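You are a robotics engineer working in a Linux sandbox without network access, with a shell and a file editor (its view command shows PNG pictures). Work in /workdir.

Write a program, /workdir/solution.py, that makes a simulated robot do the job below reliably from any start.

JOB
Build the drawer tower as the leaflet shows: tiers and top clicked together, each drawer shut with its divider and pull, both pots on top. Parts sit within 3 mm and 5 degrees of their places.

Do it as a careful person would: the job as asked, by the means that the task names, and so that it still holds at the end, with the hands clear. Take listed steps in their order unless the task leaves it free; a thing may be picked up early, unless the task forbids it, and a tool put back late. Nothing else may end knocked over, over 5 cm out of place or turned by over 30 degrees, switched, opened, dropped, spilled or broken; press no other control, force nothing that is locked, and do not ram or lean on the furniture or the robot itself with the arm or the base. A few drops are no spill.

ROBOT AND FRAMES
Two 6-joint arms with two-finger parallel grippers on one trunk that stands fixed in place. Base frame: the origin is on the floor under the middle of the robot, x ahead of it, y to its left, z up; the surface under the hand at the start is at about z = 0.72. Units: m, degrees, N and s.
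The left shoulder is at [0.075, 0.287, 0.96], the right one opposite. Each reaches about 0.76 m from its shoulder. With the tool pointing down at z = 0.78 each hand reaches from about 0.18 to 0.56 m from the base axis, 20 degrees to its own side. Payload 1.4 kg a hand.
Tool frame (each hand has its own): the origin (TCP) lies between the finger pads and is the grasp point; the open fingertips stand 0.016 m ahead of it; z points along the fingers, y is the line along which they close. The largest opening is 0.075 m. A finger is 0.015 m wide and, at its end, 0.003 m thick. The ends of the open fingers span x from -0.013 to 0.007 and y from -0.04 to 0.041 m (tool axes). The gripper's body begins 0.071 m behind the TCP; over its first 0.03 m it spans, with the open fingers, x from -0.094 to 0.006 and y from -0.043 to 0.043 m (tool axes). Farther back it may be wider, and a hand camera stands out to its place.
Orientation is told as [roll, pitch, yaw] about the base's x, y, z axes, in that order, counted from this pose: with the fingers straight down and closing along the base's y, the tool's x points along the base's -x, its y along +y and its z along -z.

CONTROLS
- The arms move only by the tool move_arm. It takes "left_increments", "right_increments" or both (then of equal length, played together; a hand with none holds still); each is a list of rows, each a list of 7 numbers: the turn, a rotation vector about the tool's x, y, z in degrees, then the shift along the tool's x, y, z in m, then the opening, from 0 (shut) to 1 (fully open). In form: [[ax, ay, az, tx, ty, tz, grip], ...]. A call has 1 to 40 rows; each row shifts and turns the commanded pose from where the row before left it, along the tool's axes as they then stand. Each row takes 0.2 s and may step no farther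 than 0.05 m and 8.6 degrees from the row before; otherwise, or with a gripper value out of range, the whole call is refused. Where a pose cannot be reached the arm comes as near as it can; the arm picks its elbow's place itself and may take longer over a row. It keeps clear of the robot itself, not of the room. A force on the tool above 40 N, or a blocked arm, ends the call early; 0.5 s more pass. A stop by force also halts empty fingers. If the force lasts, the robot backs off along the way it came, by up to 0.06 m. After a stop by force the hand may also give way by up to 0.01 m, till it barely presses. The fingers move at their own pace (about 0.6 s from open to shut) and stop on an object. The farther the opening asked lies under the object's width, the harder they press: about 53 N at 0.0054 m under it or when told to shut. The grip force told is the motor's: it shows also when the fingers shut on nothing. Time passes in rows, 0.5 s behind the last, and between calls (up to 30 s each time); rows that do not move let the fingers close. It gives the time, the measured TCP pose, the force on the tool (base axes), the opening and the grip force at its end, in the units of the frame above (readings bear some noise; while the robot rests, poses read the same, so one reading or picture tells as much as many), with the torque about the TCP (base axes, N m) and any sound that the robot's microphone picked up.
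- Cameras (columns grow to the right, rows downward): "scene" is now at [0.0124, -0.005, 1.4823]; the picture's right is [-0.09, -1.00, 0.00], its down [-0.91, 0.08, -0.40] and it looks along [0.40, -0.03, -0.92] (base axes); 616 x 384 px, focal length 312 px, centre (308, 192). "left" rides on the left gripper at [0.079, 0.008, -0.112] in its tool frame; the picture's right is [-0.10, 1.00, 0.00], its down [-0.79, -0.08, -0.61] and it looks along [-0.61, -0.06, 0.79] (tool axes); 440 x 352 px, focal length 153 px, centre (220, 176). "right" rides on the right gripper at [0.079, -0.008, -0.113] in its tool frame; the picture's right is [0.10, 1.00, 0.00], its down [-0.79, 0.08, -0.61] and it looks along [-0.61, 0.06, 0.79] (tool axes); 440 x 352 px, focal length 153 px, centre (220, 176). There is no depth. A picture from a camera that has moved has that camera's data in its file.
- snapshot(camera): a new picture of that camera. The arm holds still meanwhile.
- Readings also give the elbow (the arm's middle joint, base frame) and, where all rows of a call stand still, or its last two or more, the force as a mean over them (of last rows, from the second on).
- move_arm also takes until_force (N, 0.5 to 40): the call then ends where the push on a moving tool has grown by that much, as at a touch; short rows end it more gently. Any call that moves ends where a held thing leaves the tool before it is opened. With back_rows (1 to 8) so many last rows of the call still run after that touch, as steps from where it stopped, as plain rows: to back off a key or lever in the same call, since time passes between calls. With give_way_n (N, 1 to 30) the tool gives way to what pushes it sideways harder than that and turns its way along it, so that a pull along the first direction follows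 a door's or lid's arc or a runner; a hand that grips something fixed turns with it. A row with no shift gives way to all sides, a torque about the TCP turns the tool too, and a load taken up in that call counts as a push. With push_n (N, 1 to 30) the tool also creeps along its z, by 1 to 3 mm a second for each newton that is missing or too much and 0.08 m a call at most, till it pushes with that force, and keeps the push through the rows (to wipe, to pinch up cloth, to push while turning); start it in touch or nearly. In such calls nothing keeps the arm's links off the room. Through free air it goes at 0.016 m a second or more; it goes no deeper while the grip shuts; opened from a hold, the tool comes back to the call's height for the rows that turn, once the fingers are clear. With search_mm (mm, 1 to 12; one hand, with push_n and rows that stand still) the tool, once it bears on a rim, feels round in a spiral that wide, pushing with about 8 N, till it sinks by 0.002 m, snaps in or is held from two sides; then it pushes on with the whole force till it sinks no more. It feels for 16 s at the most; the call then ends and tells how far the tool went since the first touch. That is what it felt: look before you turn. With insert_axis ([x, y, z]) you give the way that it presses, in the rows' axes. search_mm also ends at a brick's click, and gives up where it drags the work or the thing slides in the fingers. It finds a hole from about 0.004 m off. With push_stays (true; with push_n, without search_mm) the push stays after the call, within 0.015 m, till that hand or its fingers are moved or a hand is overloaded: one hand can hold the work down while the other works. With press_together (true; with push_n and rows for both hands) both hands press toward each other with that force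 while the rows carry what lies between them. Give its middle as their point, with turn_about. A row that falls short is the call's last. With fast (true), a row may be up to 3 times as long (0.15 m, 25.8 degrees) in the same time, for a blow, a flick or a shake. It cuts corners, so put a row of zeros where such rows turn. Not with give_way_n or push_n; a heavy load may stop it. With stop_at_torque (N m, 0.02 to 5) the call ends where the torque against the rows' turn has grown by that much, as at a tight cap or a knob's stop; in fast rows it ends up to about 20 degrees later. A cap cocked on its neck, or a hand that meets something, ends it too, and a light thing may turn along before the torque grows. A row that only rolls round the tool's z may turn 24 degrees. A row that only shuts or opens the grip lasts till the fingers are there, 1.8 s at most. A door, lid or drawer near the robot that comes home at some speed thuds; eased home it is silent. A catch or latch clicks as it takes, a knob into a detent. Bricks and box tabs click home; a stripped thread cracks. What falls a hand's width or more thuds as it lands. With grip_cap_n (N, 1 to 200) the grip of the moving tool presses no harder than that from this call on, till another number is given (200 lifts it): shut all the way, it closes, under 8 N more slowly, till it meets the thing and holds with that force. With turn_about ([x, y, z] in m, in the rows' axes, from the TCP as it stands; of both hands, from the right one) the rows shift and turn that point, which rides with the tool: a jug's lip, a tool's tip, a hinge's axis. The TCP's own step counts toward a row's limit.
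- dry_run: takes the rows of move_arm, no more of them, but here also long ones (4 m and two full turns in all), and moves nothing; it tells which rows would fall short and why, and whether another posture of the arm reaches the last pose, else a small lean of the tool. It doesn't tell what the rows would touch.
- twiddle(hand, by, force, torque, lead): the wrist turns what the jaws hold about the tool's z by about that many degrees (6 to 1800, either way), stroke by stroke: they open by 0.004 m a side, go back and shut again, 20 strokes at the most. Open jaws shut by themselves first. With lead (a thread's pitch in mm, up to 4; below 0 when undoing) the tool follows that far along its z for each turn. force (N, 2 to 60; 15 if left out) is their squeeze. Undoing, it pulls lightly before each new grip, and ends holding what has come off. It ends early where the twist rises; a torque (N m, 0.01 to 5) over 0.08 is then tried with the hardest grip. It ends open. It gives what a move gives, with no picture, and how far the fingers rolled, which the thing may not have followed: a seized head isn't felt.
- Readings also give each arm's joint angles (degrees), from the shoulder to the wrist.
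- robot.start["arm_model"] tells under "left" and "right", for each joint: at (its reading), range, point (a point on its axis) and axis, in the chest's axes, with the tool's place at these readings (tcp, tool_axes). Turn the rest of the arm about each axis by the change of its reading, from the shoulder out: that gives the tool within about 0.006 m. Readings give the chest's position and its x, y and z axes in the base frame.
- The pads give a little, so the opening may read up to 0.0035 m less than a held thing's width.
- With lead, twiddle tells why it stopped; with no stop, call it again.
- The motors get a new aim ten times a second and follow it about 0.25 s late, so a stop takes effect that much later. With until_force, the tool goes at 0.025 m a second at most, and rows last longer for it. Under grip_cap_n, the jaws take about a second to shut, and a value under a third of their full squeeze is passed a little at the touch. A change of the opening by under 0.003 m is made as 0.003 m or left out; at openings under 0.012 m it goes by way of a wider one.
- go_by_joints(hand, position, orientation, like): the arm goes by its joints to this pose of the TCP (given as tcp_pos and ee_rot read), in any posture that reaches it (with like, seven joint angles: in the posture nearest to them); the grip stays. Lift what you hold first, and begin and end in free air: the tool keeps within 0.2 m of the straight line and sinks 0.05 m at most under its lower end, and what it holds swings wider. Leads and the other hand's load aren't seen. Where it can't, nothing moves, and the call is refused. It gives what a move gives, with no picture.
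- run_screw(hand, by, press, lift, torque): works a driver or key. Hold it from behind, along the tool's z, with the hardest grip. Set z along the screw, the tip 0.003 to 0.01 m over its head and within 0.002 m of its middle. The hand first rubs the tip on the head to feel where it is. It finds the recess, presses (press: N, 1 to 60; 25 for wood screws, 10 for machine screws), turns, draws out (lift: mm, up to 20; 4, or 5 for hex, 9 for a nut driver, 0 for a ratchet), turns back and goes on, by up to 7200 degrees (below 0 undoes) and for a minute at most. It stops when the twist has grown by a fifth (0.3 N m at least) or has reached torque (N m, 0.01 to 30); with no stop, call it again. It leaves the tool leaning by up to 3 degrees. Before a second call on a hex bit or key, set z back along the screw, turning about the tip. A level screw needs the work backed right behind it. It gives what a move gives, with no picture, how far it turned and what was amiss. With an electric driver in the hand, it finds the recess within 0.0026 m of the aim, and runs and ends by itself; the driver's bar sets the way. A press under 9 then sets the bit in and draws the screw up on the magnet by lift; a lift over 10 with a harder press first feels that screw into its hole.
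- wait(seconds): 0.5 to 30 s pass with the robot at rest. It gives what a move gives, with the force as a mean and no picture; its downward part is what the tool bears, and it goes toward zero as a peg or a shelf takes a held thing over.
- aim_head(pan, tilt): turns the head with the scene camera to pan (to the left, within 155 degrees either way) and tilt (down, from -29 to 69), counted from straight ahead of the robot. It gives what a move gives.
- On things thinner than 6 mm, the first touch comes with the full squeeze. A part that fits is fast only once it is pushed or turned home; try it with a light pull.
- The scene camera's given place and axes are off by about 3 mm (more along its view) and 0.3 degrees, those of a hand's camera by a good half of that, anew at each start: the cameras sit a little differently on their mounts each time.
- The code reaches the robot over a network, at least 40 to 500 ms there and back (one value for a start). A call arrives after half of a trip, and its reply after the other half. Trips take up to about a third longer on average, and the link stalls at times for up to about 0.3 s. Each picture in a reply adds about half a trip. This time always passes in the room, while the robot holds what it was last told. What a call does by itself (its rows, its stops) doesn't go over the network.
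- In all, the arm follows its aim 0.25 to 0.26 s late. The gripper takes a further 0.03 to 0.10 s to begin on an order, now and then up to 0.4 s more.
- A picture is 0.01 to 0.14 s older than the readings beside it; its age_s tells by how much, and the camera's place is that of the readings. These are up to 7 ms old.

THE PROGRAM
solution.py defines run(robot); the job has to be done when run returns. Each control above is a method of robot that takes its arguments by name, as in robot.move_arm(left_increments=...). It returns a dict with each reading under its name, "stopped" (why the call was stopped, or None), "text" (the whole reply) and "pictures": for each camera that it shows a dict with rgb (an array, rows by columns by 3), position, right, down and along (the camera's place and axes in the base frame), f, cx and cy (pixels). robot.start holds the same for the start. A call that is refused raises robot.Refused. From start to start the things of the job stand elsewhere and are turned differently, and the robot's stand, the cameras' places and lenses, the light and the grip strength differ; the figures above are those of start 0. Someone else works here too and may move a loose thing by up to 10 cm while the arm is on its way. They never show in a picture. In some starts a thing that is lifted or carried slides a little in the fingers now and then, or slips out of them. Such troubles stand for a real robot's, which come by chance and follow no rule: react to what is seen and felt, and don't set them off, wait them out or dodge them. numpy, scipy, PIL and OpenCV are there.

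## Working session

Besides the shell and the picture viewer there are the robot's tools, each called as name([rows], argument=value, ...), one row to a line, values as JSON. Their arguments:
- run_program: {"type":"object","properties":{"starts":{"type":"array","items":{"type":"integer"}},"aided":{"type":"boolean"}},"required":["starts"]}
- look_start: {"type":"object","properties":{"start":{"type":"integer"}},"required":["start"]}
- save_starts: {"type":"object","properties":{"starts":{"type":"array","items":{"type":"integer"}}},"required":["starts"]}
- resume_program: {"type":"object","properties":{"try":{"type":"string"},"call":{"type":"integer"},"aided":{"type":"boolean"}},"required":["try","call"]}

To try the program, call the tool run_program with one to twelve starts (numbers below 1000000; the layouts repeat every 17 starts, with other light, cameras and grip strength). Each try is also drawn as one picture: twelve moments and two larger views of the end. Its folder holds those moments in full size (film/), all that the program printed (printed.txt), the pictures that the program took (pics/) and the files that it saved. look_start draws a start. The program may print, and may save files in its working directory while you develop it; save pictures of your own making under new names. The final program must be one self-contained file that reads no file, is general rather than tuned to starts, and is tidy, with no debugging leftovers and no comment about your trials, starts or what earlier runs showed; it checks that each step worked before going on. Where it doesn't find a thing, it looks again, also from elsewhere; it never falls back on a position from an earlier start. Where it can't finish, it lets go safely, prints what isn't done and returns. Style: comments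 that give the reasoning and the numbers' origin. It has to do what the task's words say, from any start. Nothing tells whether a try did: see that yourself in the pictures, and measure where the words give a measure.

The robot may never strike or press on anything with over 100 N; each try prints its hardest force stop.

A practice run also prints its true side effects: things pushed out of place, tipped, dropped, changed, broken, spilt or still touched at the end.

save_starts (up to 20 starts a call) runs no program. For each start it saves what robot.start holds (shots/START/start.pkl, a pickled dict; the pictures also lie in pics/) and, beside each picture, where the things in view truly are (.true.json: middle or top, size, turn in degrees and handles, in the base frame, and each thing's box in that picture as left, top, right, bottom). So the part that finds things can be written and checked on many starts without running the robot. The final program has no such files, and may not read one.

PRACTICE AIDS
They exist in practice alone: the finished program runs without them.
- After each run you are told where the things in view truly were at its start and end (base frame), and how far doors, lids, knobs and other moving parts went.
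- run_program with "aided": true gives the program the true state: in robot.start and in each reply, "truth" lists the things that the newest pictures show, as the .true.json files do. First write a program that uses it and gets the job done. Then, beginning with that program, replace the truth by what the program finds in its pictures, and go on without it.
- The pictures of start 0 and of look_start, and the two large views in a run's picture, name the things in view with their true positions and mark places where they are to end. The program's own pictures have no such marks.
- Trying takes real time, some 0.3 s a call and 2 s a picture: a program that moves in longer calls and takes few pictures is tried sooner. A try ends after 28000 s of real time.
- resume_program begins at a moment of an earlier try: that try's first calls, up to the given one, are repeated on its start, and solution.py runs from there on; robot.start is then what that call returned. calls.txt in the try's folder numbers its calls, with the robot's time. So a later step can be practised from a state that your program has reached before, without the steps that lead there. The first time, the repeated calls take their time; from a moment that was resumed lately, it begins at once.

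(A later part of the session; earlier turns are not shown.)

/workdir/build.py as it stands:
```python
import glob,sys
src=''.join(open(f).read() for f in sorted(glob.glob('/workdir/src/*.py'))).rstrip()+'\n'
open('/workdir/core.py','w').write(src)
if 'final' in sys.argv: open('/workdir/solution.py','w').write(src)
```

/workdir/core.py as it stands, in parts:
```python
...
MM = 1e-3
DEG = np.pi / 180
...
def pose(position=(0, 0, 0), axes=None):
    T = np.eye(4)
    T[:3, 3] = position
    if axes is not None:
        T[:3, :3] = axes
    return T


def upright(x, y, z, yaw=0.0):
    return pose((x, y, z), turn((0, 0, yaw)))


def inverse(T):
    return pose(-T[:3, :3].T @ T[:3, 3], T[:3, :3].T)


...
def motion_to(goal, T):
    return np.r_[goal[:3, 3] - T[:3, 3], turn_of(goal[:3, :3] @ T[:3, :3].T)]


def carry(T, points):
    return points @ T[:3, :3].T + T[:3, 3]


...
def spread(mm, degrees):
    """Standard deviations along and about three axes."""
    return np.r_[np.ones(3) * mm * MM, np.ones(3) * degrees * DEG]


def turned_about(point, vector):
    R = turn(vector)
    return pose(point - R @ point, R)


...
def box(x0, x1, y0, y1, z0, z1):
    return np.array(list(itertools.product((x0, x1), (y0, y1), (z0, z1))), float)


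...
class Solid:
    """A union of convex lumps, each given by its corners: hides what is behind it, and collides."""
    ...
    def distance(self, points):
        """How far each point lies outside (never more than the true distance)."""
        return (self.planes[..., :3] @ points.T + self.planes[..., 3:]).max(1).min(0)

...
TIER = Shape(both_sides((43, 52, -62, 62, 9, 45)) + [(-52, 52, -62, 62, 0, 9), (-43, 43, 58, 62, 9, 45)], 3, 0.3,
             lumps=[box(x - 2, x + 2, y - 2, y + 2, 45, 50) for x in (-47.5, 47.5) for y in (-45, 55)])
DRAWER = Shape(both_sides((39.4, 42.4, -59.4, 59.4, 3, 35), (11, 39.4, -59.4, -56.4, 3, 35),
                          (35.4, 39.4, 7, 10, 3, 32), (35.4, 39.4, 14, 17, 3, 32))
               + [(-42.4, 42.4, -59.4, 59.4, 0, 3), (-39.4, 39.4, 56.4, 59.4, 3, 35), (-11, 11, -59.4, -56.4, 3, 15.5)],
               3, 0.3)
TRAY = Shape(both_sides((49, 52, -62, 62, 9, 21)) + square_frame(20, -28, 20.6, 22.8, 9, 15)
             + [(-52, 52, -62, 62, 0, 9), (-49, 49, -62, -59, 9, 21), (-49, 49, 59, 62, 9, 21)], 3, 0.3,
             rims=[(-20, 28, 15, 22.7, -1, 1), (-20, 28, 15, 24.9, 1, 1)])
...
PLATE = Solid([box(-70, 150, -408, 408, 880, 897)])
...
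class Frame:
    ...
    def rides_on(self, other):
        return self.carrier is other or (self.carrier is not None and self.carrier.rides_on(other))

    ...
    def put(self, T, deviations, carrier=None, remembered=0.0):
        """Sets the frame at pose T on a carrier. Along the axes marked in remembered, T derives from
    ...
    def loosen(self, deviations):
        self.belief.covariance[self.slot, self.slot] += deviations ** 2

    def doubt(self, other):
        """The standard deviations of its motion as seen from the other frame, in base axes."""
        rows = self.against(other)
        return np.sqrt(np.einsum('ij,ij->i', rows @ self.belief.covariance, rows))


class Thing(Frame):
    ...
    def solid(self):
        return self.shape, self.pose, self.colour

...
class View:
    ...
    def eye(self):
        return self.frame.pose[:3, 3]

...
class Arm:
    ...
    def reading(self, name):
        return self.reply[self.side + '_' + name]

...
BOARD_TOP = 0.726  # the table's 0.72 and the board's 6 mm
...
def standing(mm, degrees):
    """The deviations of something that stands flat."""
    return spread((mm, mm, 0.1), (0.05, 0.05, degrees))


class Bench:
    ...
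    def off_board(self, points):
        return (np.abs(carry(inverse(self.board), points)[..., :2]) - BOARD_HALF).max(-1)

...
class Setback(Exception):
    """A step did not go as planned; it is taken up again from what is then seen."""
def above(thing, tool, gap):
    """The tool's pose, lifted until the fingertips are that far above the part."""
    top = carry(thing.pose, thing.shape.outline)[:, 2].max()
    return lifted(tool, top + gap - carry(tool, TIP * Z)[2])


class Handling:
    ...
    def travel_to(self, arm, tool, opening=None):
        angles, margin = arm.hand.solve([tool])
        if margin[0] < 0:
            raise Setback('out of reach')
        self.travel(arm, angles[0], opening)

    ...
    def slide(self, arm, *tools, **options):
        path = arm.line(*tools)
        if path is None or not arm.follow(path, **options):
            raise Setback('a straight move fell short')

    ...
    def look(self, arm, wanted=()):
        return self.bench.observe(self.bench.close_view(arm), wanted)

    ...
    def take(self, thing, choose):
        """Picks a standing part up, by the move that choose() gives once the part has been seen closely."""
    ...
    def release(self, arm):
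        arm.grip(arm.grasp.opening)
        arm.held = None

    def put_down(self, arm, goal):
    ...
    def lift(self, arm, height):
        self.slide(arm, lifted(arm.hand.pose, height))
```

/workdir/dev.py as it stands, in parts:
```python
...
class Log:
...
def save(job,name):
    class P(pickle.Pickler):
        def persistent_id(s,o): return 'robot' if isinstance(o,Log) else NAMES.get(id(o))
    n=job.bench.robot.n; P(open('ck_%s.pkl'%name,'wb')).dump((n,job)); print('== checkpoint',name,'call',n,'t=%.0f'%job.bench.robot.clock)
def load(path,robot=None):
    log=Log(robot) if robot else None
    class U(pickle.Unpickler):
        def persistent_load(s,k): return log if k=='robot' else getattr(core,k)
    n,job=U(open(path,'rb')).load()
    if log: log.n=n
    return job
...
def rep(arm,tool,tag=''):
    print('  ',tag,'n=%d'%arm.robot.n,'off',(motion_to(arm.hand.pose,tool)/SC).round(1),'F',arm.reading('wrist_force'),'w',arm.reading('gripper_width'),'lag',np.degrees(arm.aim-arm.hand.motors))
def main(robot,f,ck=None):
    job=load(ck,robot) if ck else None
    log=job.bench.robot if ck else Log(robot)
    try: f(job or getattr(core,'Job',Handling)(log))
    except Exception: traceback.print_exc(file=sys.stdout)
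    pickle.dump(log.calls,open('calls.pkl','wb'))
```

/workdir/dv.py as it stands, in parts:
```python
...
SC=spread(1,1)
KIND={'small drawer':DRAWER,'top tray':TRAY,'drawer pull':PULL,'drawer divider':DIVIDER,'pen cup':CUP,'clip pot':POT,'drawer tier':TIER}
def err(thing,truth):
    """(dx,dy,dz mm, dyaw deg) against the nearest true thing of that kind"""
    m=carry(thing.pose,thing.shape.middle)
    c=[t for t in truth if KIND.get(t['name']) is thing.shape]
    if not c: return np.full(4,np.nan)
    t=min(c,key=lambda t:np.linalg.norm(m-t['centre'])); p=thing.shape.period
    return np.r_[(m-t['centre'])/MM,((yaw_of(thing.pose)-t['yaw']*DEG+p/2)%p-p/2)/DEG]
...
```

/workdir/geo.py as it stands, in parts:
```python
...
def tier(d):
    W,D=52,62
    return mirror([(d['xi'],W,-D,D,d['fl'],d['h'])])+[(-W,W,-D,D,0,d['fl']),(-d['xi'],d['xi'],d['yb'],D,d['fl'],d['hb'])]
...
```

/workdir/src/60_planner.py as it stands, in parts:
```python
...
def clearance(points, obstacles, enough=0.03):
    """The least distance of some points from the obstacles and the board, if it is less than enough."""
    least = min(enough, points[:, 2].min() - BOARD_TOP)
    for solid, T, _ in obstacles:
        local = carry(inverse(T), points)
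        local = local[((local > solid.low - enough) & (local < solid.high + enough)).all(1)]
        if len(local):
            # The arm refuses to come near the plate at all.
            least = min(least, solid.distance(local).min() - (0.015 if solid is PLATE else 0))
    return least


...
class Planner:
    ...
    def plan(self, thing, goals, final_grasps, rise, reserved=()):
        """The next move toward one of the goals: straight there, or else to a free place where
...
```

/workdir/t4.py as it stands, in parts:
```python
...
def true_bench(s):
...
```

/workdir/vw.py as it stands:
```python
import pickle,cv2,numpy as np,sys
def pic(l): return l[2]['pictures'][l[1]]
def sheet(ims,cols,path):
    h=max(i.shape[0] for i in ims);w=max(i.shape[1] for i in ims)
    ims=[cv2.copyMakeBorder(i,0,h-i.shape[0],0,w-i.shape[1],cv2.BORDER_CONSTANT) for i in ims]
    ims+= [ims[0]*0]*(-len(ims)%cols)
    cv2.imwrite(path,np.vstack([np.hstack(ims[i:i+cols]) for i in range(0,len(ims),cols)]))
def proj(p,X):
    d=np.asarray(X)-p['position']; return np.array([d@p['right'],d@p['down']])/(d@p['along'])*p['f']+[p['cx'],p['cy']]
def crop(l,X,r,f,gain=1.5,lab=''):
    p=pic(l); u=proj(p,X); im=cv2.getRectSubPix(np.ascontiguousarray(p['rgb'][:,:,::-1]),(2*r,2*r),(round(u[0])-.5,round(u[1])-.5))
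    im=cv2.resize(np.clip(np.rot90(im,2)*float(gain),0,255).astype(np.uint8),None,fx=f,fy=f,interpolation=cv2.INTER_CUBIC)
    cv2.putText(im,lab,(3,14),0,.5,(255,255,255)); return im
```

View /workdir/v/lay.png

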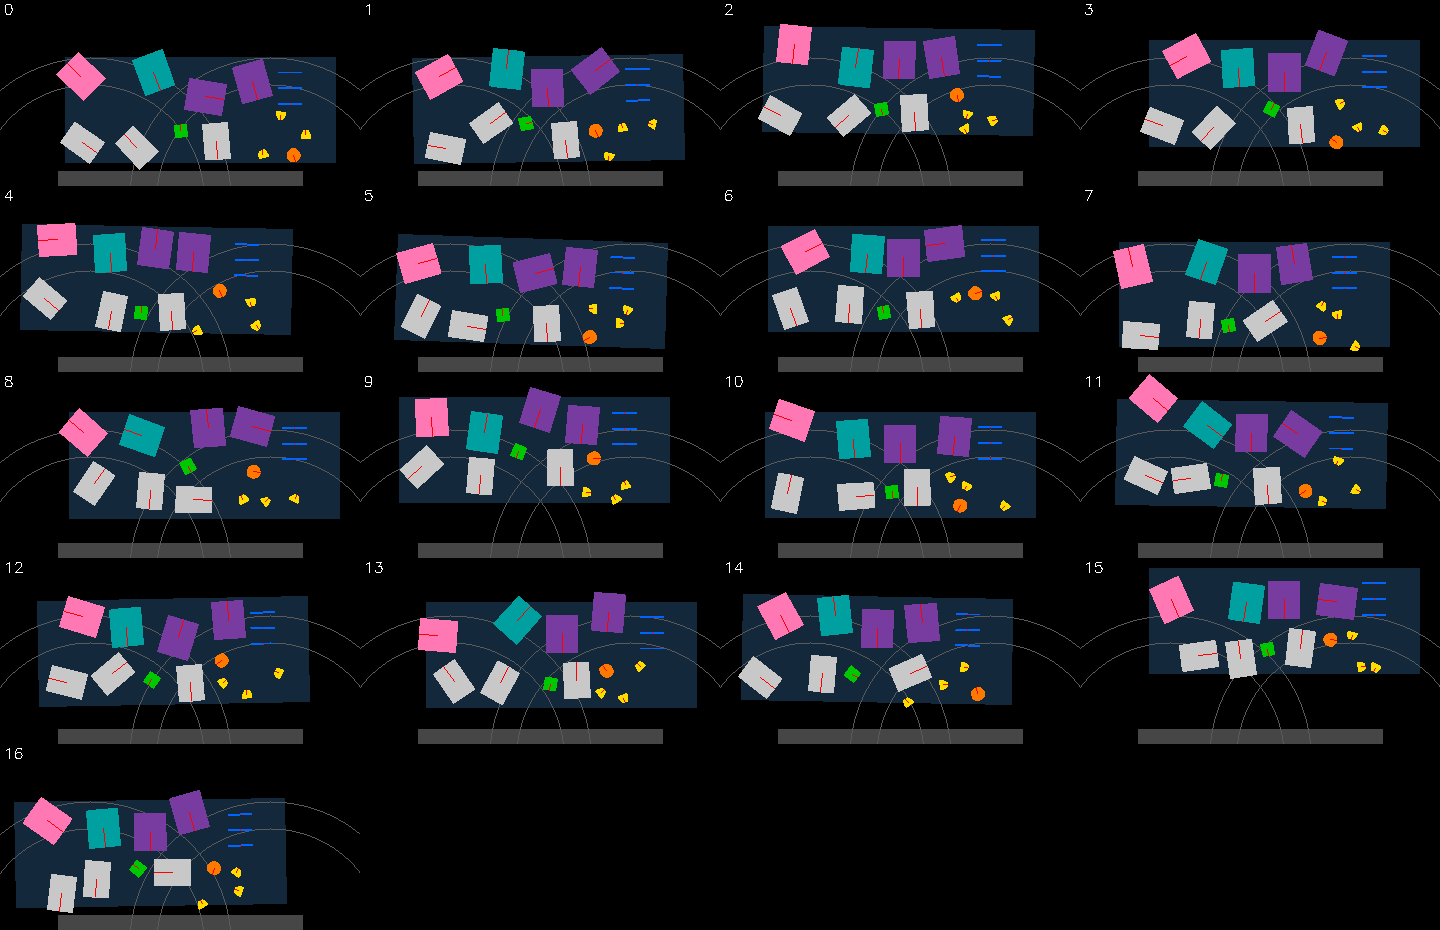

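```bash
cd /workdir; python3 - <<'E'
import re
s=open('src/60_planner.py').read()
s=s.replace("""            # The arm refuses to come near the plate at all.
            least = min(least, solid.distance(local).min() - (0.015 if solid is PLATE else 0))""","""            least = min(least, solid.distance(local).min())""")
open('src/60_planner.py','w').write(s)
E
cat > src/80_job.py <<'E'
# ---------------------------------------------------------------------------------------------
# The job.
# ---------------------------------------------------------------------------------------------

SITE = Solid([box(-52 - 12, 52 + 12, -62 - 30, 62 + 8, 0, 50)])  # the tower's ground, with room for fingers


class Job(Handling):
    site_yaw = -45 * DEG

    def choose_site(self):
        bench, base = self.bench, self.bench.tiers[0]
        options = []
        for x, y in itertools.product(np.arange(0.30, 0.50, 0.01), np.arange(-0.1, 0.05, 0.01)):
            T = upright(x, y, BOARD_TOP, self.site_yaw)
            if bench.off_board(carry(T, TIER.outline)).max() < 0.005:
                cost = np.hypot(x - 0.34, y + 0.02) + 0.025 * len(self.blockers(T))
                options.append((cost, T))
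        self.site = min(options, key=lambda option: option[0])[1]

    def blockers(self, site):
        return [thing for thing in self.bench.things if thing.found and not thing.carrier and thing is not self.bench.tiers[0]
                and SITE.distance(carry(inverse(site) @ thing.pose, thing.shape.outline)).min() < 0]

    def fetch(self, thing, goals, rise, final=None):
        """Ends with the part in a hand, in a grasp that suits one of the goals."""
        final = final or self.planner.grasps[thing.shape]
        for _ in range(4):
            move = self.take(thing, lambda: self.planner.plan(thing, goals, final, rise, [(SITE, self.site, None)]))
            self.lift(move.arm, 0.03)
            if not goals or any(move.goal is goal for goal in goals):
                return move
            self.put_down(move.arm, move.goal)
        raise Setback('no grasp')

    def found_tower(self):
        for thing in self.blockers(self.site):
            move = self.fetch(thing, [], 0.04)
            self.put_down(move.arm, move.goal)
        move = self.fetch(self.bench.tiers[0], [self.site], 0.04)
        self.put_down(move.arm, move.goal)
E
python3 build.py
cat > solution.py <<'E'
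import sys; sys.path.insert(0,'/workdir')
from dev import *
def f(j):
    j.__class__=Job
    b=j.bench; r=b.robot; t0=time.time()
    j.choose_site(); print('site',j.site[:3,3],[t.name for t in j.blockers(j.site)])
    j.found_tower()
    print('time',time.time()-t0)
    save(j,'base')
def run(robot): main(robot,f,'/workdir/runs/010_start0/ck_stock.pkl')
E
cat > t5.py <<'E'
from lay import *
ims=[]
for s in range(17):
    j=Job.__new__(Job); j.bench=true_bench(s); j.choose_site(); print(s,j.site[:2,3],[t.name for t in j.blockers(j.site)])
E
python3 t5.py
```

```text
0 [ 0.34 -0.02] ['drawer', 'clip pot']
1 [ 0.34 -0.02] ['drawer', 'clip pot']
2 [ 0.37 -0.05] ['drawer']
3 [ 0.34 -0.02] ['drawer', 'clip pot']
4 [ 0.34 -0.  ] ['drawer']
5 [ 0.34 -0.02] ['drawer']
6 [ 0.35 -0.03] ['drawer']
7 [ 0.34 -0.02] ['drawer']
8 [ 0.34 -0.04] ['drawer', 'clip pot']
9 [ 0.37 -0.02] ['drawer']
10 [ 0.34 -0.02] ['drawer', 'clip pot']
11 [ 0.35 -0.01] ['drawer']
12 [ 0.34 -0.02] ['drawer']
13 [ 0.34 -0.02] ['drawer', 'clip pot']
14 [ 0.34 -0.02] ['drawer', 'pull']
15 [ 0.42 -0.07] ['drawer', 'clip pot']
16 [ 0.33 -0.03] ['drawer', 'pen cup']
```

resume_program(try="010_start0", call=16, aided=true)

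```text
start 0: the program ran to its end; ended at 127 s after 44 calls; force stops 0; side effects: none; picture: runs/011_start0/film.png
truly, at the start (base frame, m): drawer tier middle [0.399, -0.083, 0.751], turned -9.0 degrees; drawer pull middle [0.336, -0.334, 0.736], turned -94.0 degrees; small drawer middle [0.229, 0.146, 0.743], turned 134.0 degrees; drawer divider middle [0.48, -0.366, 0.741], turned -90.0 degrees; drawer pull middle [0.273, -0.417, 0.736], turned 90.0 degrees; small drawer middle [0.251, -0.12, 0.743], turned -86.0 degrees; drawer divider middle [0.428, -0.366, 0.741], turned -90.0 degrees; drawer divider middle [0.376, -0.366, 0.741], turned -90.0 degrees; drawer pull middle [0.208, -0.275, 0.736], turned 106.0 degrees; small drawer middle [0.246, 0.327, 0.743], turned -35.0 degrees; pen cup middle [0.204, -0.377, 0.756], turned -73.0 degrees; clip pot middle [0.286, -0.001, 0.743], turned 94.0 degrees; drawer tier middle [0.467, 0.332, 0.751], turned 136.0 degrees; drawer tier middle [0.479, 0.089, 0.751], turned -70.0 degrees; top tray middle [0.449, -0.24, 0.736], turned -74.0 degrees; work board middle [0.356, -0.066, 0.727], turned -90.0 degrees
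truly, at the end (base frame, m): drawer tier middle [0.345, -0.018, 0.751], turned -45.0 degrees; drawer pull middle [0.336, -0.334, 0.736], turned -94.0 degrees; small drawer middle [0.229, 0.146, 0.743], turned 134.0 degrees; drawer divider middle [0.48, -0.366, 0.741], turned -90.0 degrees; drawer pull middle [0.273, -0.417, 0.736], turned 90.0 degrees; small drawer middle [0.251, -0.171, 0.743], turned -135.0 degrees; drawer divider middle [0.428, -0.366, 0.741], turned -90.0 degrees; drawer divider middle [0.376, -0.366, 0.741], turned -90.0 degrees; drawer pull middle [0.208, -0.275, 0.736], turned 106.0 degrees; small drawer middle [0.246, 0.327, 0.743], turned -35.0 degrees; pen cup middle [0.204, -0.377, 0.756], turned -73.0 degrees; clip pot middle [0.352, 0.128, 0.743], turned 90.0 degrees; drawer tier middle [0.467, 0.332, 0.751], turned 136.0 degrees; drawer tier middle [0.479, 0.089, 0.751], turned -70.0 degrees; top tray middle [0.449, -0.24, 0.736], turned -74.0 degrees; work board middle [0.356, -0.066, 0.727], turned -90.0 degrees
site [ 0.34 -0.02  0.73] ['drawer', 'clip pot']
  look 18 0.0s purple_tier:158/0.96 teal_tier:111/0.89 
  look 24 0.1s drawer:136/0.97 top_tray:151/0.98 drawer:132/0.95  [-5.3 -0.3 -1.  -0. ]
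  look 29 0.1s drawer:158/0.97 top_tray:160/0.97 purple_tier:10/1.00 drawer:137/0.95  [-5.7 -0.5  0.5 -0.3]
  look 32 0.0s drawer:100/1.00 drawer:107/1.00 purple_tier:94/0.94 teal_tier:20/0.95 
  look 34 0.1s drawer:117/1.00 purple_tier:102/0.88 teal_tier:38/0.74 pink_tier:197/0.94 LOST [ -9.6 -21.    0.   -0.3]
  look 36 0.1s clip_pot:110/0.95 drawer:111/1.00 purple_tier:117/0.91 teal_tier:51/0.92 pink_tier:186/0.94  [-3.3 -1.   0.  -0.2]
  look 41 0.1s clip_pot:86/0.97 teal_tier:44/0.98 purple_tier:137/0.84 pink_tier:195/0.97  [-3.2 -1.2  0.9 -0.3]
  look 46 0.1s clip_pot:110/1.00 teal_tier:55/0.98 purple_tier:151/0.94 pink_tier:187/0.97 top_tray:75/0.93  [-3.  -0.6  0.  -0.6]
  look 48 0.0s drawer:86/1.00 top_tray:76/1.00 
  look 55 0.1s purple_tier:141/0.99 drawer:142/0.99 drawer:39/1.00 top_tray:93/1.00  [-4.6 -1.1 -0.9 -0.8]
  look 60 0.1s purple_tier:168/0.98 drawer:156/0.99 drawer:37/1.00 top_tray:120/0.99  [-4.9 -0.6 -0.1 -0.1]
time 64.44006776809692
== checkpoint base call 60 t=127
```

```bash
cd /workdir; head -3 runs/011_start0/calls.txt | cut -c1-200; tail -3 runs/011_start0/calls.txt | cut -c1-200; ls runs/011_start0/ov; python3 -c "
import cv2,glob
from vw import sheet
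sheet([cv2.resize(cv2.imread('runs/011_start0/ov/%04d.jpg'%n),None,fx=.6,fy=.6,interpolation=cv2.INTER_AREA) for n in (18,24,34,48,55,60)],3,'v/a.png')"
```

```text
1 3.0 s move_arm
2 5.5 s move_arm
3 5.7 s snapshot
58 125.3 s move_arm
59 127.0 s move_arm
60 127.3 s snapshot
0018.jpg
0024.jpg
0029.jpg
0032.jpg
0034.jpg
0036.jpg
0041.jpg
0046.jpg
0048.jpg
0055.jpg
0060.jpg
```

View /workdir/v/a.png

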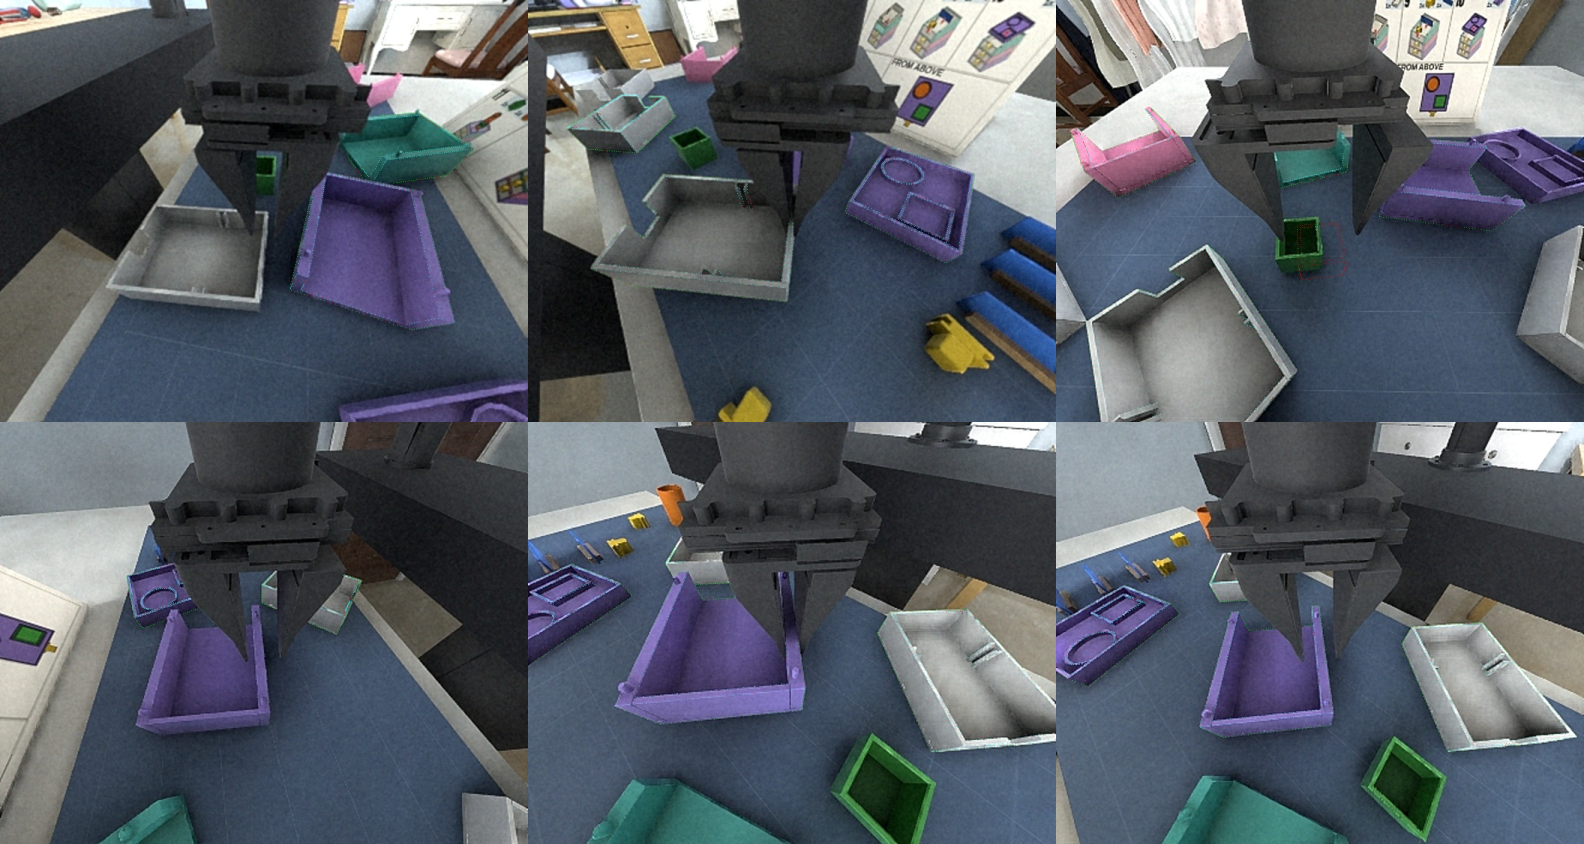

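```bash
cd /workdir; cat > x1.py <<'E'
from dev import *
def placed(pivot,shift,deg):
    return pose(np.array(shift)*MM)@turned_about(np.array(pivot)*MM,np.radians(deg))
def rel(thing,carrier,seat): return (motion_to(inverse(carrier.pose@seat)@thing.pose,np.eye(4))/SC).round(1)
def truerel(j,thing,carrier,seat):
    tr=j.bench.robot.truth
    if not tr: return None
    def T(th):
        m=carry(th.pose,th.shape.middle); c=[t for t in tr if KIND.get(t['name']) is th.shape]
        if not c: return np.eye(4)
        t=min(c,key=lambda t:np.linalg.norm(m-t['centre'])); return upright(*(np.array(t['centre'])-Z*th.shape.middle[2]),t['yaw']*DEG)
    return (motion_to(inverse(T(carrier)@seat)@T(thing),np.eye(4))/SC).round(1)[[0,1,2,5]]
def tower(j): return [t for t in j.bench.things if t is j.bench.tiers[0] or t.rides_on(j.bench.tiers[0])]
def see(j,arm,thing,carrier,seat,tag=''):
    j.look(arm,list(dict.fromkeys([thing,carrier]+[t for t in tower(j) if t.shape in (TIER,TRAY,DRAWER)][::-1][:3])))
    print('   ',tag,'rel',rel(thing,carrier,seat),'true',truerel(j,thing,carrier,seat),'doubt',(thing.doubt(carrier)/SC).round(2),'F',arm.reading('wrist_force'))
def tool_for(arm,carrier,seat,P): return carrier.pose@seat@P@inverse(arm.held.local)
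def let_in(j,arm,thing,carrier,seat,dev=spread(1,1)):
    j.release(arm); thing.put(carrier.pose@seat,dev,carrier); j.bench.tiers[0].loosen(standing(1.5,1))
    j.slide(arm,above(thing,arm.hand.pose,0.025)); see(j,arm,thing,carrier,seat,'after')
def drawer(j,thing,tier,slow=False):
    b=j.bench; seat=pose(np.array([0,-1.4,9])*MM)
    move=j.fetch(thing,[tier.pose@seat],0.05); arm=move.arm; print('grasp',arm.side,move.grasp.pose)
    s=1; pv=(s*42.4,59.4,0); tilt=np.array((-4,s*7,0))
    T=lambda P:tool_for(arm,tier,seat,P)
    j.travel_to(arm,T(placed(pv,(-s*2,-4,60),tilt))); see(j,arm,thing,tier,seat,'hover')
    j.slide(arm,T(placed(pv,(-s*2,-4,44),tilt))); see(j,arm,thing,tier,seat,'low')
    steps=[((-s*2,-4,32),tilt),((s*1.5,-4,32),tilt),((s*2.5,-4,28),(-4,s*2,0)),((s*1.5,-3,12),(0,0,0)),((s*1,-2,0),(0,0,0)),((s*1,2.5,-1),(0,0,0))]
    if slow:
        for k,(sh,d) in enumerate(steps):
            G=T(placed(pv,sh,d)); j.slide(arm,G,free=False,pace=.006); rep(arm,G,'step %d'%k); b.tiers[0].loosen(standing(1,1)); see(j,arm,thing,tier,seat)
    else:
        G=[T(placed(pv,sh,d)) for sh,d in steps]; j.slide(arm,*G,free=False,pace=.006); rep(arm,G[-1],'end')
    let_in(j,arm,thing,tier,seat)
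E
cat > solution.py <<'E'
import sys; sys.path.insert(0,'/workdir')
from x1 import *
def f(j):
    b=j.bench; r=b.robot; t0=time.time()
    d=min(b.drawers,key=lambda d:d.pose[1,3])
    drawer(j,d,b.tiers[0],True)
    print('time',time.time()-t0)
    save(j,'drawer')
def run(robot): main(robot,f,'/workdir/runs/011_start0/ck_base.pkl')
E
```

```text
(no output)
```

resume_program(try="011_start0", call=60, aided=true)

```text
start 0: the program ran to its end; ended at 161 s after 25 calls; force stops 0; side effects: none; picture: runs/012_start0/film.png
truly, at the start (base frame, m): drawer tier middle [0.399, -0.083, 0.751], turned -9.0 degrees; drawer pull middle [0.336, -0.334, 0.736], turned -94.0 degrees; small drawer middle [0.229, 0.146, 0.743], turned 134.0 degrees; drawer divider middle [0.48, -0.366, 0.741], turned -90.0 degrees; drawer pull middle [0.273, -0.417, 0.736], turned 90.0 degrees; small drawer middle [0.251, -0.12, 0.743], turned -86.0 degrees; drawer divider middle [0.428, -0.366, 0.741], turned -90.0 degrees; drawer divider middle [0.376, -0.366, 0.741], turned -90.0 degrees; drawer pull middle [0.208, -0.275, 0.736], turned 106.0 degrees; small drawer middle [0.246, 0.327, 0.743], turned -35.0 degrees; pen cup middle [0.204, -0.377, 0.756], turned -73.0 degrees; clip pot middle [0.286, -0.001, 0.743], turned 94.0 degrees; drawer tier middle [0.467, 0.332, 0.751], turned 136.0 degrees; drawer tier middle [0.479, 0.089, 0.751], turned -70.0 degrees; top tray middle [0.449, -0.24, 0.736], turned -74.0 degrees; work board middle [0.356, -0.066, 0.727], turned -90.0 degrees
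truly, at the end (base frame, m): drawer tier middle [0.355, -0.009, 0.751], turned -46.0 degrees; drawer pull middle [0.336, -0.334, 0.736], turned -94.0 degrees; small drawer middle [0.229, 0.146, 0.743], turned 134.0 degrees; drawer divider middle [0.48, -0.366, 0.741], turned -90.0 degrees; drawer pull middle [0.273, -0.417, 0.736], turned 90.0 degrees; small drawer middle [0.349, -0.015, 0.75], turned -46.0 degrees; drawer divider middle [0.428, -0.366, 0.741], turned -90.0 degrees; drawer divider middle [0.376, -0.366, 0.741], turned -90.0 degrees; drawer pull middle [0.208, -0.275, 0.736], turned 106.0 degrees; small drawer middle [0.246, 0.327, 0.743], turned -35.0 degrees; pen cup middle [0.204, -0.377, 0.756], turned -73.0 degrees; clip pot middle [0.352, 0.128, 0.743], turned 90.0 degrees; drawer tier middle [0.467, 0.332, 0.751], turned 136.0 degrees; drawer tier middle [0.479, 0.089, 0.751], turned -70.0 degrees; top tray middle [0.449, -0.24, 0.736], turned -74.0 degrees; work board middle [0.356, -0.066, 0.727], turned -90.0 degrees
rple_tier:103/0.98 teal_tier:148/0.98 pink_tier:146/0.99 drawer:17/0.88  [-3.6 -1.8  1.1 -0.1] [-3.6 -0.9 -0.1  0.1]
     rel [-2.2 -2.7 41.8 -4.1  7.  -0.1] true [-0.7 -0.7 40.5  0. ] doubt [0.26 0.2  0.27 0.15 0.15 0.17] F [-1.1, -0.6, 0.2]
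   step 1 n=73 off [-0.2  0.5 -0.7 -0.1 -0.  -0.1] F [-0.2, 1.9, -0.3] w 0.002 lag [-0.23 -0.16 -0.56  0.43  0.3  -0.28]
  look 74 0.1s drawer:109/0.99 purple_tier:109/0.97 teal_tier:150/0.99 pink_tier:145/0.98 drawer:16/1.00  [-4.4 -1.3  1.8 -0.1] [-4.8 -1.4 -0.1 -0.4]
     rel [ 0.2 -3.  40.5 -4.1  7.1  0.4] true [ 2.1 -2.1 38.5  0. ] doubt [0.25 0.2  0.26 0.15 0.14 0.17] F [-0.2, 1.9, -0.3]
   step 2 n=75 off [-1.4 -0.7 -1.4 -0.2  0.3 -0.2] F [-4.7, -4.9, 0.1] w 0.002 lag [ 0.17  0.5  -0.72  0.25  0.48  0.21]
  look 76 0.1s drawer:89/0.97 purple_tier:90/0.99 teal_tier:142/0.96 pink_tier:135/0.98  [-4.4 -0.8  1.3 -0.6] [-3.8 -0.8 -0.  -1. ]
     rel [ 0.4 -4.5 32.8 -4.3  2.3  0.3] true [ 1.4 -2.8 31.5  0. ] doubt [0.24 0.2  0.29 0.15 0.14 0.16] F [-4.7, -4.9, 0.1]
   step 3 n=77 off [-1.3 -0.2  0.2 -0.3  0.3 -0.1] F [5.0, 4.7, -0.3] w 0.002 lag [ 0.11 -0.17 -0.3  -0.26  0.39  0.2 ]
  look 78 0.1s drawer:76/1.00 purple_tier:80/1.00 teal_tier:136/0.98 pink_tier:137/0.99  [-4.8 -1.6  0.8 -0.1] [-4.8 -0.8 -0.  -0. ]
     rel [ 0.6 -5.  12.4 -0.7  0.  -0.1] true [ 0.1 -4.3 11.5  0. ] doubt [0.23 0.19 0.27 0.14 0.14 0.15] F [5.0, 4.7, -0.3]
   step 4 n=79 off [-3.2 -3.   3.7 -1.   0.6  0.1] F [2.5, 2.7, 1.9] w 0.002 lag [-0.01  0.95 -0.38 -1.36  0.15 -0.09]
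  look 80 0.1s drawer:73/1.00 purple_tier:109/0.97 teal_tier:129/0.98 pink_tier:119/0.98  [-3.9 -1.5  1.4 -0.9] [-4.4 -1.7 -0.  -0. ]
     rel [ 0.4 -6.8  4.9 -1.2 -0.2  0.1] true [ 0.1 -7.1  3.5  1. ] doubt [0.23 0.19 0.24 0.14 0.14 0.14] F [2.5, 2.7, 1.9]
   step 5 n=81 off [-3.3 -1.8  2.6 -0.9  0.5  0. ] F [-8.1, -7.4, 1.9] w 0.002 lag [-0.36  0.82 -0.9  -1.03 -0.26 -0.27]
  look 82 0.1s drawer:65/1.00 purple_tier:135/0.76 teal_tier:107/0.97 pink_tier:125/0.96  [-3.6 -0.9  1.4  0. ] [-8.5 -5.5 -0.1 -0.1]
     rel [ 0.3 -0.7  3.  -0.9 -0.2  0.1] true [ 0.1 -7.1  1.5  0. ] doubt [0.26 0.24 0.26 0.14 0.14 0.17] F [-8.1, -7.4, 1.9]
  look 85 0.1s drawer:64/1.00 purple_tier:155/0.74 teal_tier:135/0.98 drawer:11/1.00 pink_tier:167/0.99  [-6.8 -2.8  0.3 -0.6] [-12.1  -8.7  -0.2  -0.1]
    after rel [-0.6  1.2 -2.   1.2  0.5 -0.5] true [ 0.1 -7.1 -2.5  0. ] doubt [0.49 0.36 0.5  0.34 0.39 0.25] F [-0.9, -1.1, -2.2]
time 45.055224895477295
== checkpoint drawer call 85 t=161
```

```bash
cd /workdir; cat > so.py <<'E'
import cv2,glob,sys
from vw import sheet
# so.py run n1,n2.. [cols] [scale] [x0 y0 x1 y1]
run=glob.glob('/workdir/runs/%03d_*'%int(sys.argv[1]))
run=[r for r in run if '_start' in r]; a=sys.argv
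if ':' in a[2]: st,a[2]=a[2].split(':'); run=[r for r in run if r.endswith('start'+st)]
ns=[int(n) for n in a[2].split(',')]; cols=int(a[3]) if len(a)>3 else 2; sc=float(a[4]) if len(a)>4 else .8
ims=[]
for n in ns:
    im=cv2.imread(run[0]+'/ov/%04d.jpg'%n)
    if len(a)>5: x0,y0,x1,y1=map(int,a[5:9]); im=im[y0:y1,x0:x1]
    im=cv2.resize(im,None,fx=sc,fy=sc,interpolation=cv2.INTER_AREA if sc<1 else cv2.INTER_CUBIC); cv2.putText(im,str(n),(3,14),0,.5,(0,255,255)); ims.append(im)
sheet(ims,cols,'/workdir/v/a.png')
E
python3 so.py 12 78,80,82,85 2 1.1 150 200 800 650; python3 -c "
import json
for t in json.load(open('shots/0/pics/000_scene.true.json'))['things'][:4]: print(t)"
```

```text
{'name': 'drawer tier', 'centre': [0.399, -0.083, 0.751], 'size': [0.104, 0.124, 0.05], 'yaw': -9.0, 'tilt': 0, 'foot_top_z': [0.726, 0.776], 'box': [301, 145, 351, 191]}
{'name': 'drawer pull', 'centre': [0.336, -0.334, 0.736], 'size': [0.03, 0.024, 0.02], 'yaw': -94.0, 'tilt': 0, 'foot_top_z': [0.726, 0.745], 'box': [416, 179, 430, 190]}
{'name': 'small drawer', 'centre': [0.229, 0.146, 0.743], 'size': [0.085, 0.119, 0.035], 'yaw': 134.0, 'tilt': 0, 'foot_top_z': [0.726, 0.761], 'box': [208, 208, 270, 254]}
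{'name': 'drawer divider', 'centre': [0.48, -0.366, 0.741], 'size': [0.078, 0.003, 0.03], 'yaw': -90.0, 'tilt': 0, 'foot_top_z': [0.726, 0.756], 'box': [414, 132, 439, 139]}
```

View /workdir/v/a.png

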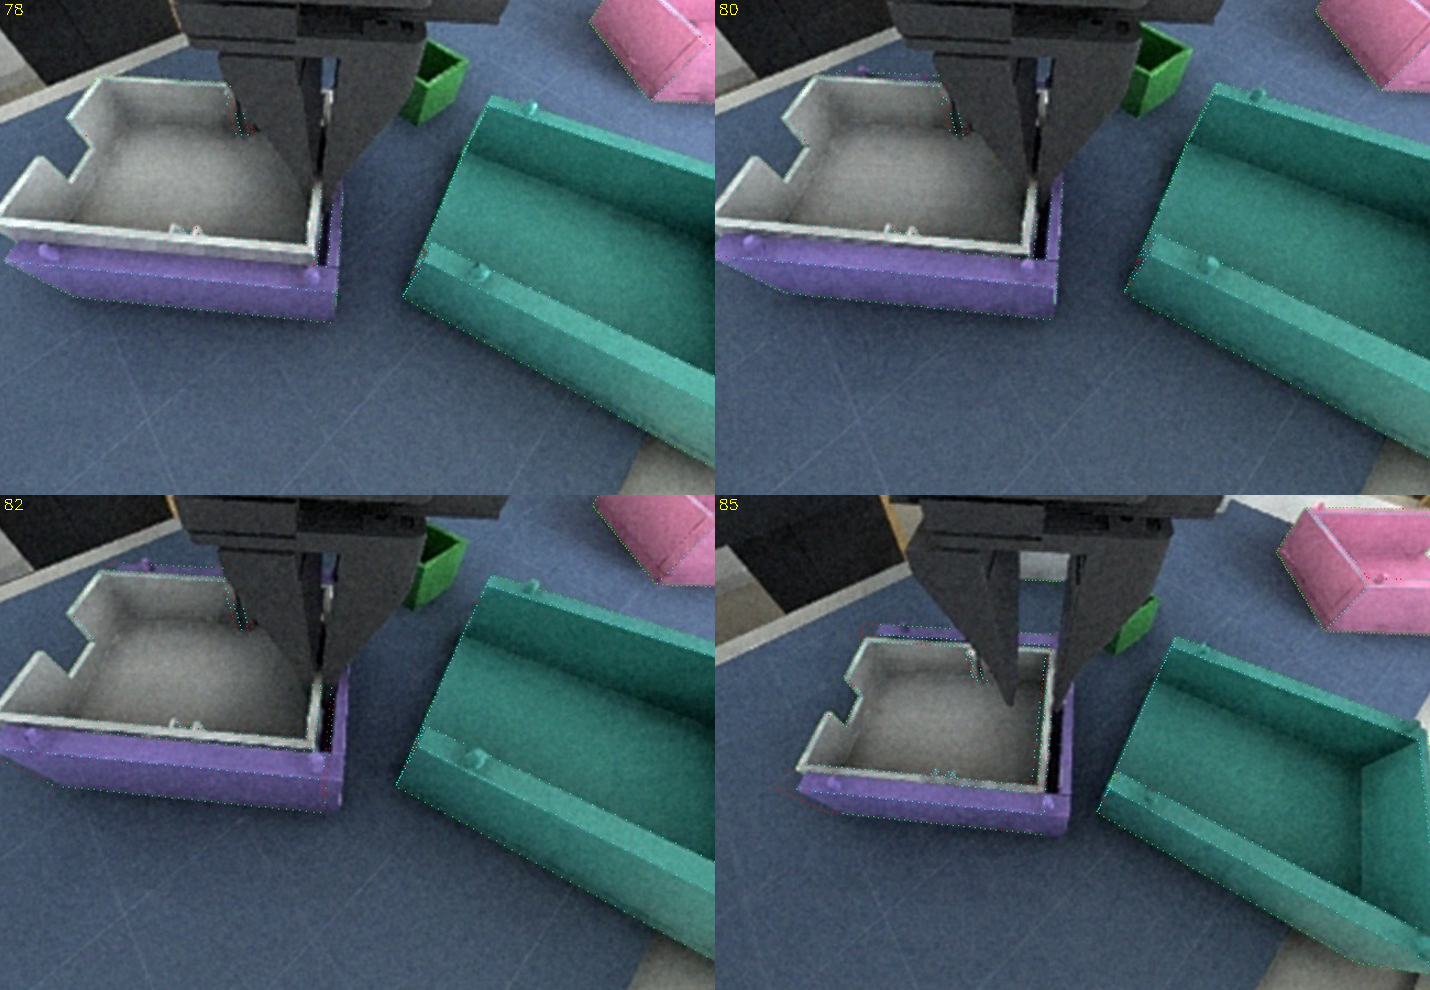

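```bash
cd /workdir; python3 - <<'E'
from dev import *
j=load('runs/010_start0/ck_stock.pkl'); tr=json.load(open('shots/0/pics/000_scene.true.json'))['things']
for t in j.bench.things: print(t.name,err(t,tr),t.doubt(j.bench.tiers[0])/SC)
E
cat runs/011_start0/printed.txt | head -5; cat geo.py | head -60
```

```text
purple tier [-5.58 -1.03 -0.06 -0.42] [0. 0. 0. 0. 0. 0.]
pink tier [-1.53 -1.61 -0.01 -0.7 ] [0.75 0.37 0.38 0.07 0.07 0.16]
teal tier [-3.33 -1.76 -0.04 -0.88] [0.32 0.23 0.2  0.07 0.07 0.13]
top tray [-6.25 -2.01  0.52 -0.89] [0.28 0.19 0.19 0.07 0.07 0.14]
drawer [-5.73 -0.58  0.54 -0.7 ] [0.2  0.27 0.18 0.07 0.07 0.13]
drawer [-2.81  0.13  0.55 -0.35] [0.45 0.38 0.27 0.07 0.07 0.15]
drawer [-1.61  0.04  0.5  -0.88] [0.73 0.39 0.39 0.07 0.07 0.14]
clip pot [-4.39 -0.78  0.   -0.06] [0.41 0.4  0.18 0.07 0.07 0.98]
pen cup [-11.91   0.88  -0.    -0.  ] [0.61 0.63 0.33 0.07 0.07 0.21]
divider [-3.99 -5.19 -0.   -1.33] [0.6  0.66 0.28 0.07 0.07 0.59]
divider [-5.   -4.08 -0.   -1.37] [0.59 0.59 0.28 0.07 0.07 0.48]
divider [-3.69 -5.4   0.   -0.58] [0.64 0.61 0.29 0.07 0.07 0.6 ]
pull [-14.2   -3.72  -0.25 -57.19] [0.53 0.57 0.27 0.07 0.07 1.53]
pull [-11.54   1.14  -0.25 128.45] [0.66 0.61 0.33 0.07 0.07 1.45]
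pull [ -2.5   -4.98  -0.25 116.36] [0.6  0.47 0.26 0.07 0.07 1.68]
site [ 0.34 -0.02  0.73] ['drawer', 'clip pot']
  look 18 0.0s purple_tier:158/0.96 teal_tier:111/0.89 
  look 24 0.1s drawer:136/0.97 top_tray:151/0.98 drawer:132/0.95  [-5.3 -0.3 -1.  -0. ]
  look 29 0.1s drawer:158/0.97 top_tray:160/0.97 purple_tier:10/1.00 drawer:137/0.95  [-5.7 -0.5  0.5 -0.3]
  look 32 0.0s drawer:100/1.00 drawer:107/1.00 purple_tier:94/0.94 teal_tier:20/0.95 
"""dev: parametric multi-view geometry fit"""
import numpy as np, cv2, pickle, itertools
from scipy.optimize import least_squares
from kin import ex, rv
def Rz(a): return ex([0,0,np.radians(a)])
def mirror(bs): return bs+[(-b[1],-b[0])+tuple(b[2:]) for b in bs]
def tier(d):
    W,D=52,62
    return mirror([(d['xi'],W,-D,D,d['fl'],d['h'])])+[(-W,W,-D,D,0,d['fl']),(-d['xi'],d['xi'],d['yb'],D,d['fl'],d['hb'])]
def drawer(d):
    W,D,t,h,f=d['W'],59.5,d['t'],d['h'],d['fl']
    return mirror([(W-t,W,-D,D,f,h),(d['nw'],W-t,-D,-D+d['tf'],f,h),(d['rx'],W-t,d['r0'],d['r1'],f,d['rh']),(d['rx'],W-t,d['r2'],d['r3'],f,d['rh'])])+[(-W,W,-D,D,0,f),(-W+t,W-t,D-t,D,f,h),(-d['nw'],d['nw'],-D,-D+d['tf'],f,d['nz'])]
def pull(d):
    return [(-15,15,d['y3'],d['y4'],0,d['h']),(-d['nw'],d['nw'],d['y2'],d['y3'],d['nz'],d['h']),(-15,15,d['y1'],d['y2'],0,d['h']),(-d['kw'],d['kw'],-12,d['y1'],0,d['kh'])]
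def top(d):
    W,D,t,h,f=52,62,d['t'],d['h'],d['fl']; x,y,a,b,k=d['sx'],d['sy'],d['so'],d['si'],d['sh']
    return mirror([(W-t,W,-D,D,f,h)])+[(-W,W,-D,D,0,f),(-W+t,W-t,D-t,D,f,h),(-W+t,W-t,-D,-D+t,f,h),(x-a,x-b,y-a,y+a,f,k),(x+b,x+a,y-a,y+a,f,k),(x-b,x+b,y-a,y-b,f,k),(x-b,x+b,y+b,y+a,f,k)]
def samples(B,sp):
    B=np.array(B,float).reshape(-1,3,2); out=[];seen=set()
    for bi,b in enumerate(B):
        for ax in range(3):
            u,v=[i for i in range(3) if i!=ax]; n=max(1,int((b[ax,1]-b[ax,0])/sp))
            for i,j in itertools.product((0,1),(0,1)):
                for f in (np.arange(n)+.5)/n:
                    p=np.zeros(3);p[ax]=b[ax,0]+f*(b[ax,1]-b[ax,0]);p[u]=b[u,i];p[v]=b[v,j]
                    occ=0
                    for a,c in itertools.product((-.05,.05),(-.05,.05)):
                        q=p.copy();q[u]+=a;q[v]+=c; occ+=((q>B[:,:,0])&(q<B[:,:,1])).all(1).any()
                    if occ==1: out.append((bi,ax,u,v,i,j,f))
    return out
def pts(B,S):
    B=np.array(B,float).reshape(-1,3,2); S=np.array(S); bi,ax,u,v,i,j=S[:,:6].T.astype(int); f=S[:,6]; P=np.zeros((len(S),3)); r=np.arange(len(S))
    P[r,ax]=B[bi,ax,0]*(1-f)+B[bi,ax,1]*f;P[r,u]=B[bi,u,i];P[r,v]=B[bi,v,j]; return P,np.eye(3)[ax]
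def visible(B,P,c):
    B=np.array(B,float).reshape(-1,3,2); d=(c-P)[:,None]; 
    t0=(B[None,:,:,0]+.03-P[:,None])/d;t1=(B[None,:,:,1]-.03-P[:,None])/d
    return ~((np.minimum(t0,t1).max(2)<np.maximum(t0,t1).min(2))&(np.maximum(t0,t1).min(2)>0)).any(1)
def project(p,R,t,P):
    X=P@R.T+t; return X[:,:2]/X[:,2:]*p['f']+[p['cx']-.5,p['cy']-.5]
def samp(im,uv): return cv2.remap(im,uv[...,0].astype(np.float32),uv[...,1].astype(np.float32),cv2.INTER_CUBIC,borderMode=cv2.BORDER_REPLICATE)
def measure(p,R,t,B,S,rng):
    P,T=pts(B,S); u=project(p,R,t,P); tt=project(p,R,t,P+.1*T)-u; ln=np.linalg.norm(tt,axis=1); tt/=ln[:,None]; n=tt[:,::-1]*[1,-1]
    ok=visible(B,P,-R.T@t)&(u>4).all(1)&(u[:,0]<p['cx']*2-4)&(u[:,1]<p['cy']-6)&(ln>0.03)
    im=p['rgb'].astype(np.float32); s=np.arange(-rng-.75,rng+.76,.25)
    pr=sum(samp(im,u[:,None]+s[None,:,None]*n[:,None]+k*tt[:,None]) for k in(-1.5,-.5,.5,1.5))/4
    g=np.linalg.norm(pr[:,4:]-pr[:,:-4],axis=2); s=s[2:-2]
    pk=(g[:,1:-1]>g[:,:-2])&(g[:,1:-1]>=g[:,2:]); sc=pk*np.minimum(g[:,1:-1],40)*np.exp(-.5*(s[1:-1]/(rng*.6))**2); k=sc.argmax(1)+1; r=np.arange(len(k))
    a,b,c=g[r,k-1],g[r,k],g[r,k+1]; off=s[k]+.25*.5*(a-c)/np.minimum(a-2*b+c,-1e-6)
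    ok&=(sc.max(1)>0)&(b>7)
    return ok,u+off[:,None]*n,n,np.minimum(b/20,1)
def coarse(p,R,t,B,S,rad=16):
    P,T=pts(B,S); v=visible(B,P,-R.T@t); P,T=P[v],T[v]
    im=cv2.GaussianBlur(p['rgb'].astype(np.float32),(0,0),1); gx=cv2.Sobel(im,-1,1,0)/8; gy=cv2.Sobel(im,-1,0,1)/8; best=(-1,)
    for roll in np.radians([-6,-4,-2,0,2,4,6]):
      for sc in (.97,1,1.03):
        E=ex(t/np.linalg.norm(t)*roll); R1=E@R; t1=t*sc
        u=project(p,R1,t1,P); tt=project(p,R1,t1,P+.1*T)-u; tt/=np.linalg.norm(tt,axis=1)[:,None]
        d=np.array(list(itertools.product(range(-rad,rad+1),repeat=2))); U=np.round(u[None]+d[:,None]).astype(int); x=U[...,0].clip(0,im.shape[1]-1);y=U[...,1].clip(0,im.shape[0]-1)
        s=np.minimum(np.linalg.norm(gx[y,x]*tt[:,1,None]-gy[y,x]*tt[:,0,None],axis=2),8).mean(1); k=s.argmax()
        if s[k]>best[0]: best=(s[k],R1,t1,u+d[k])
```

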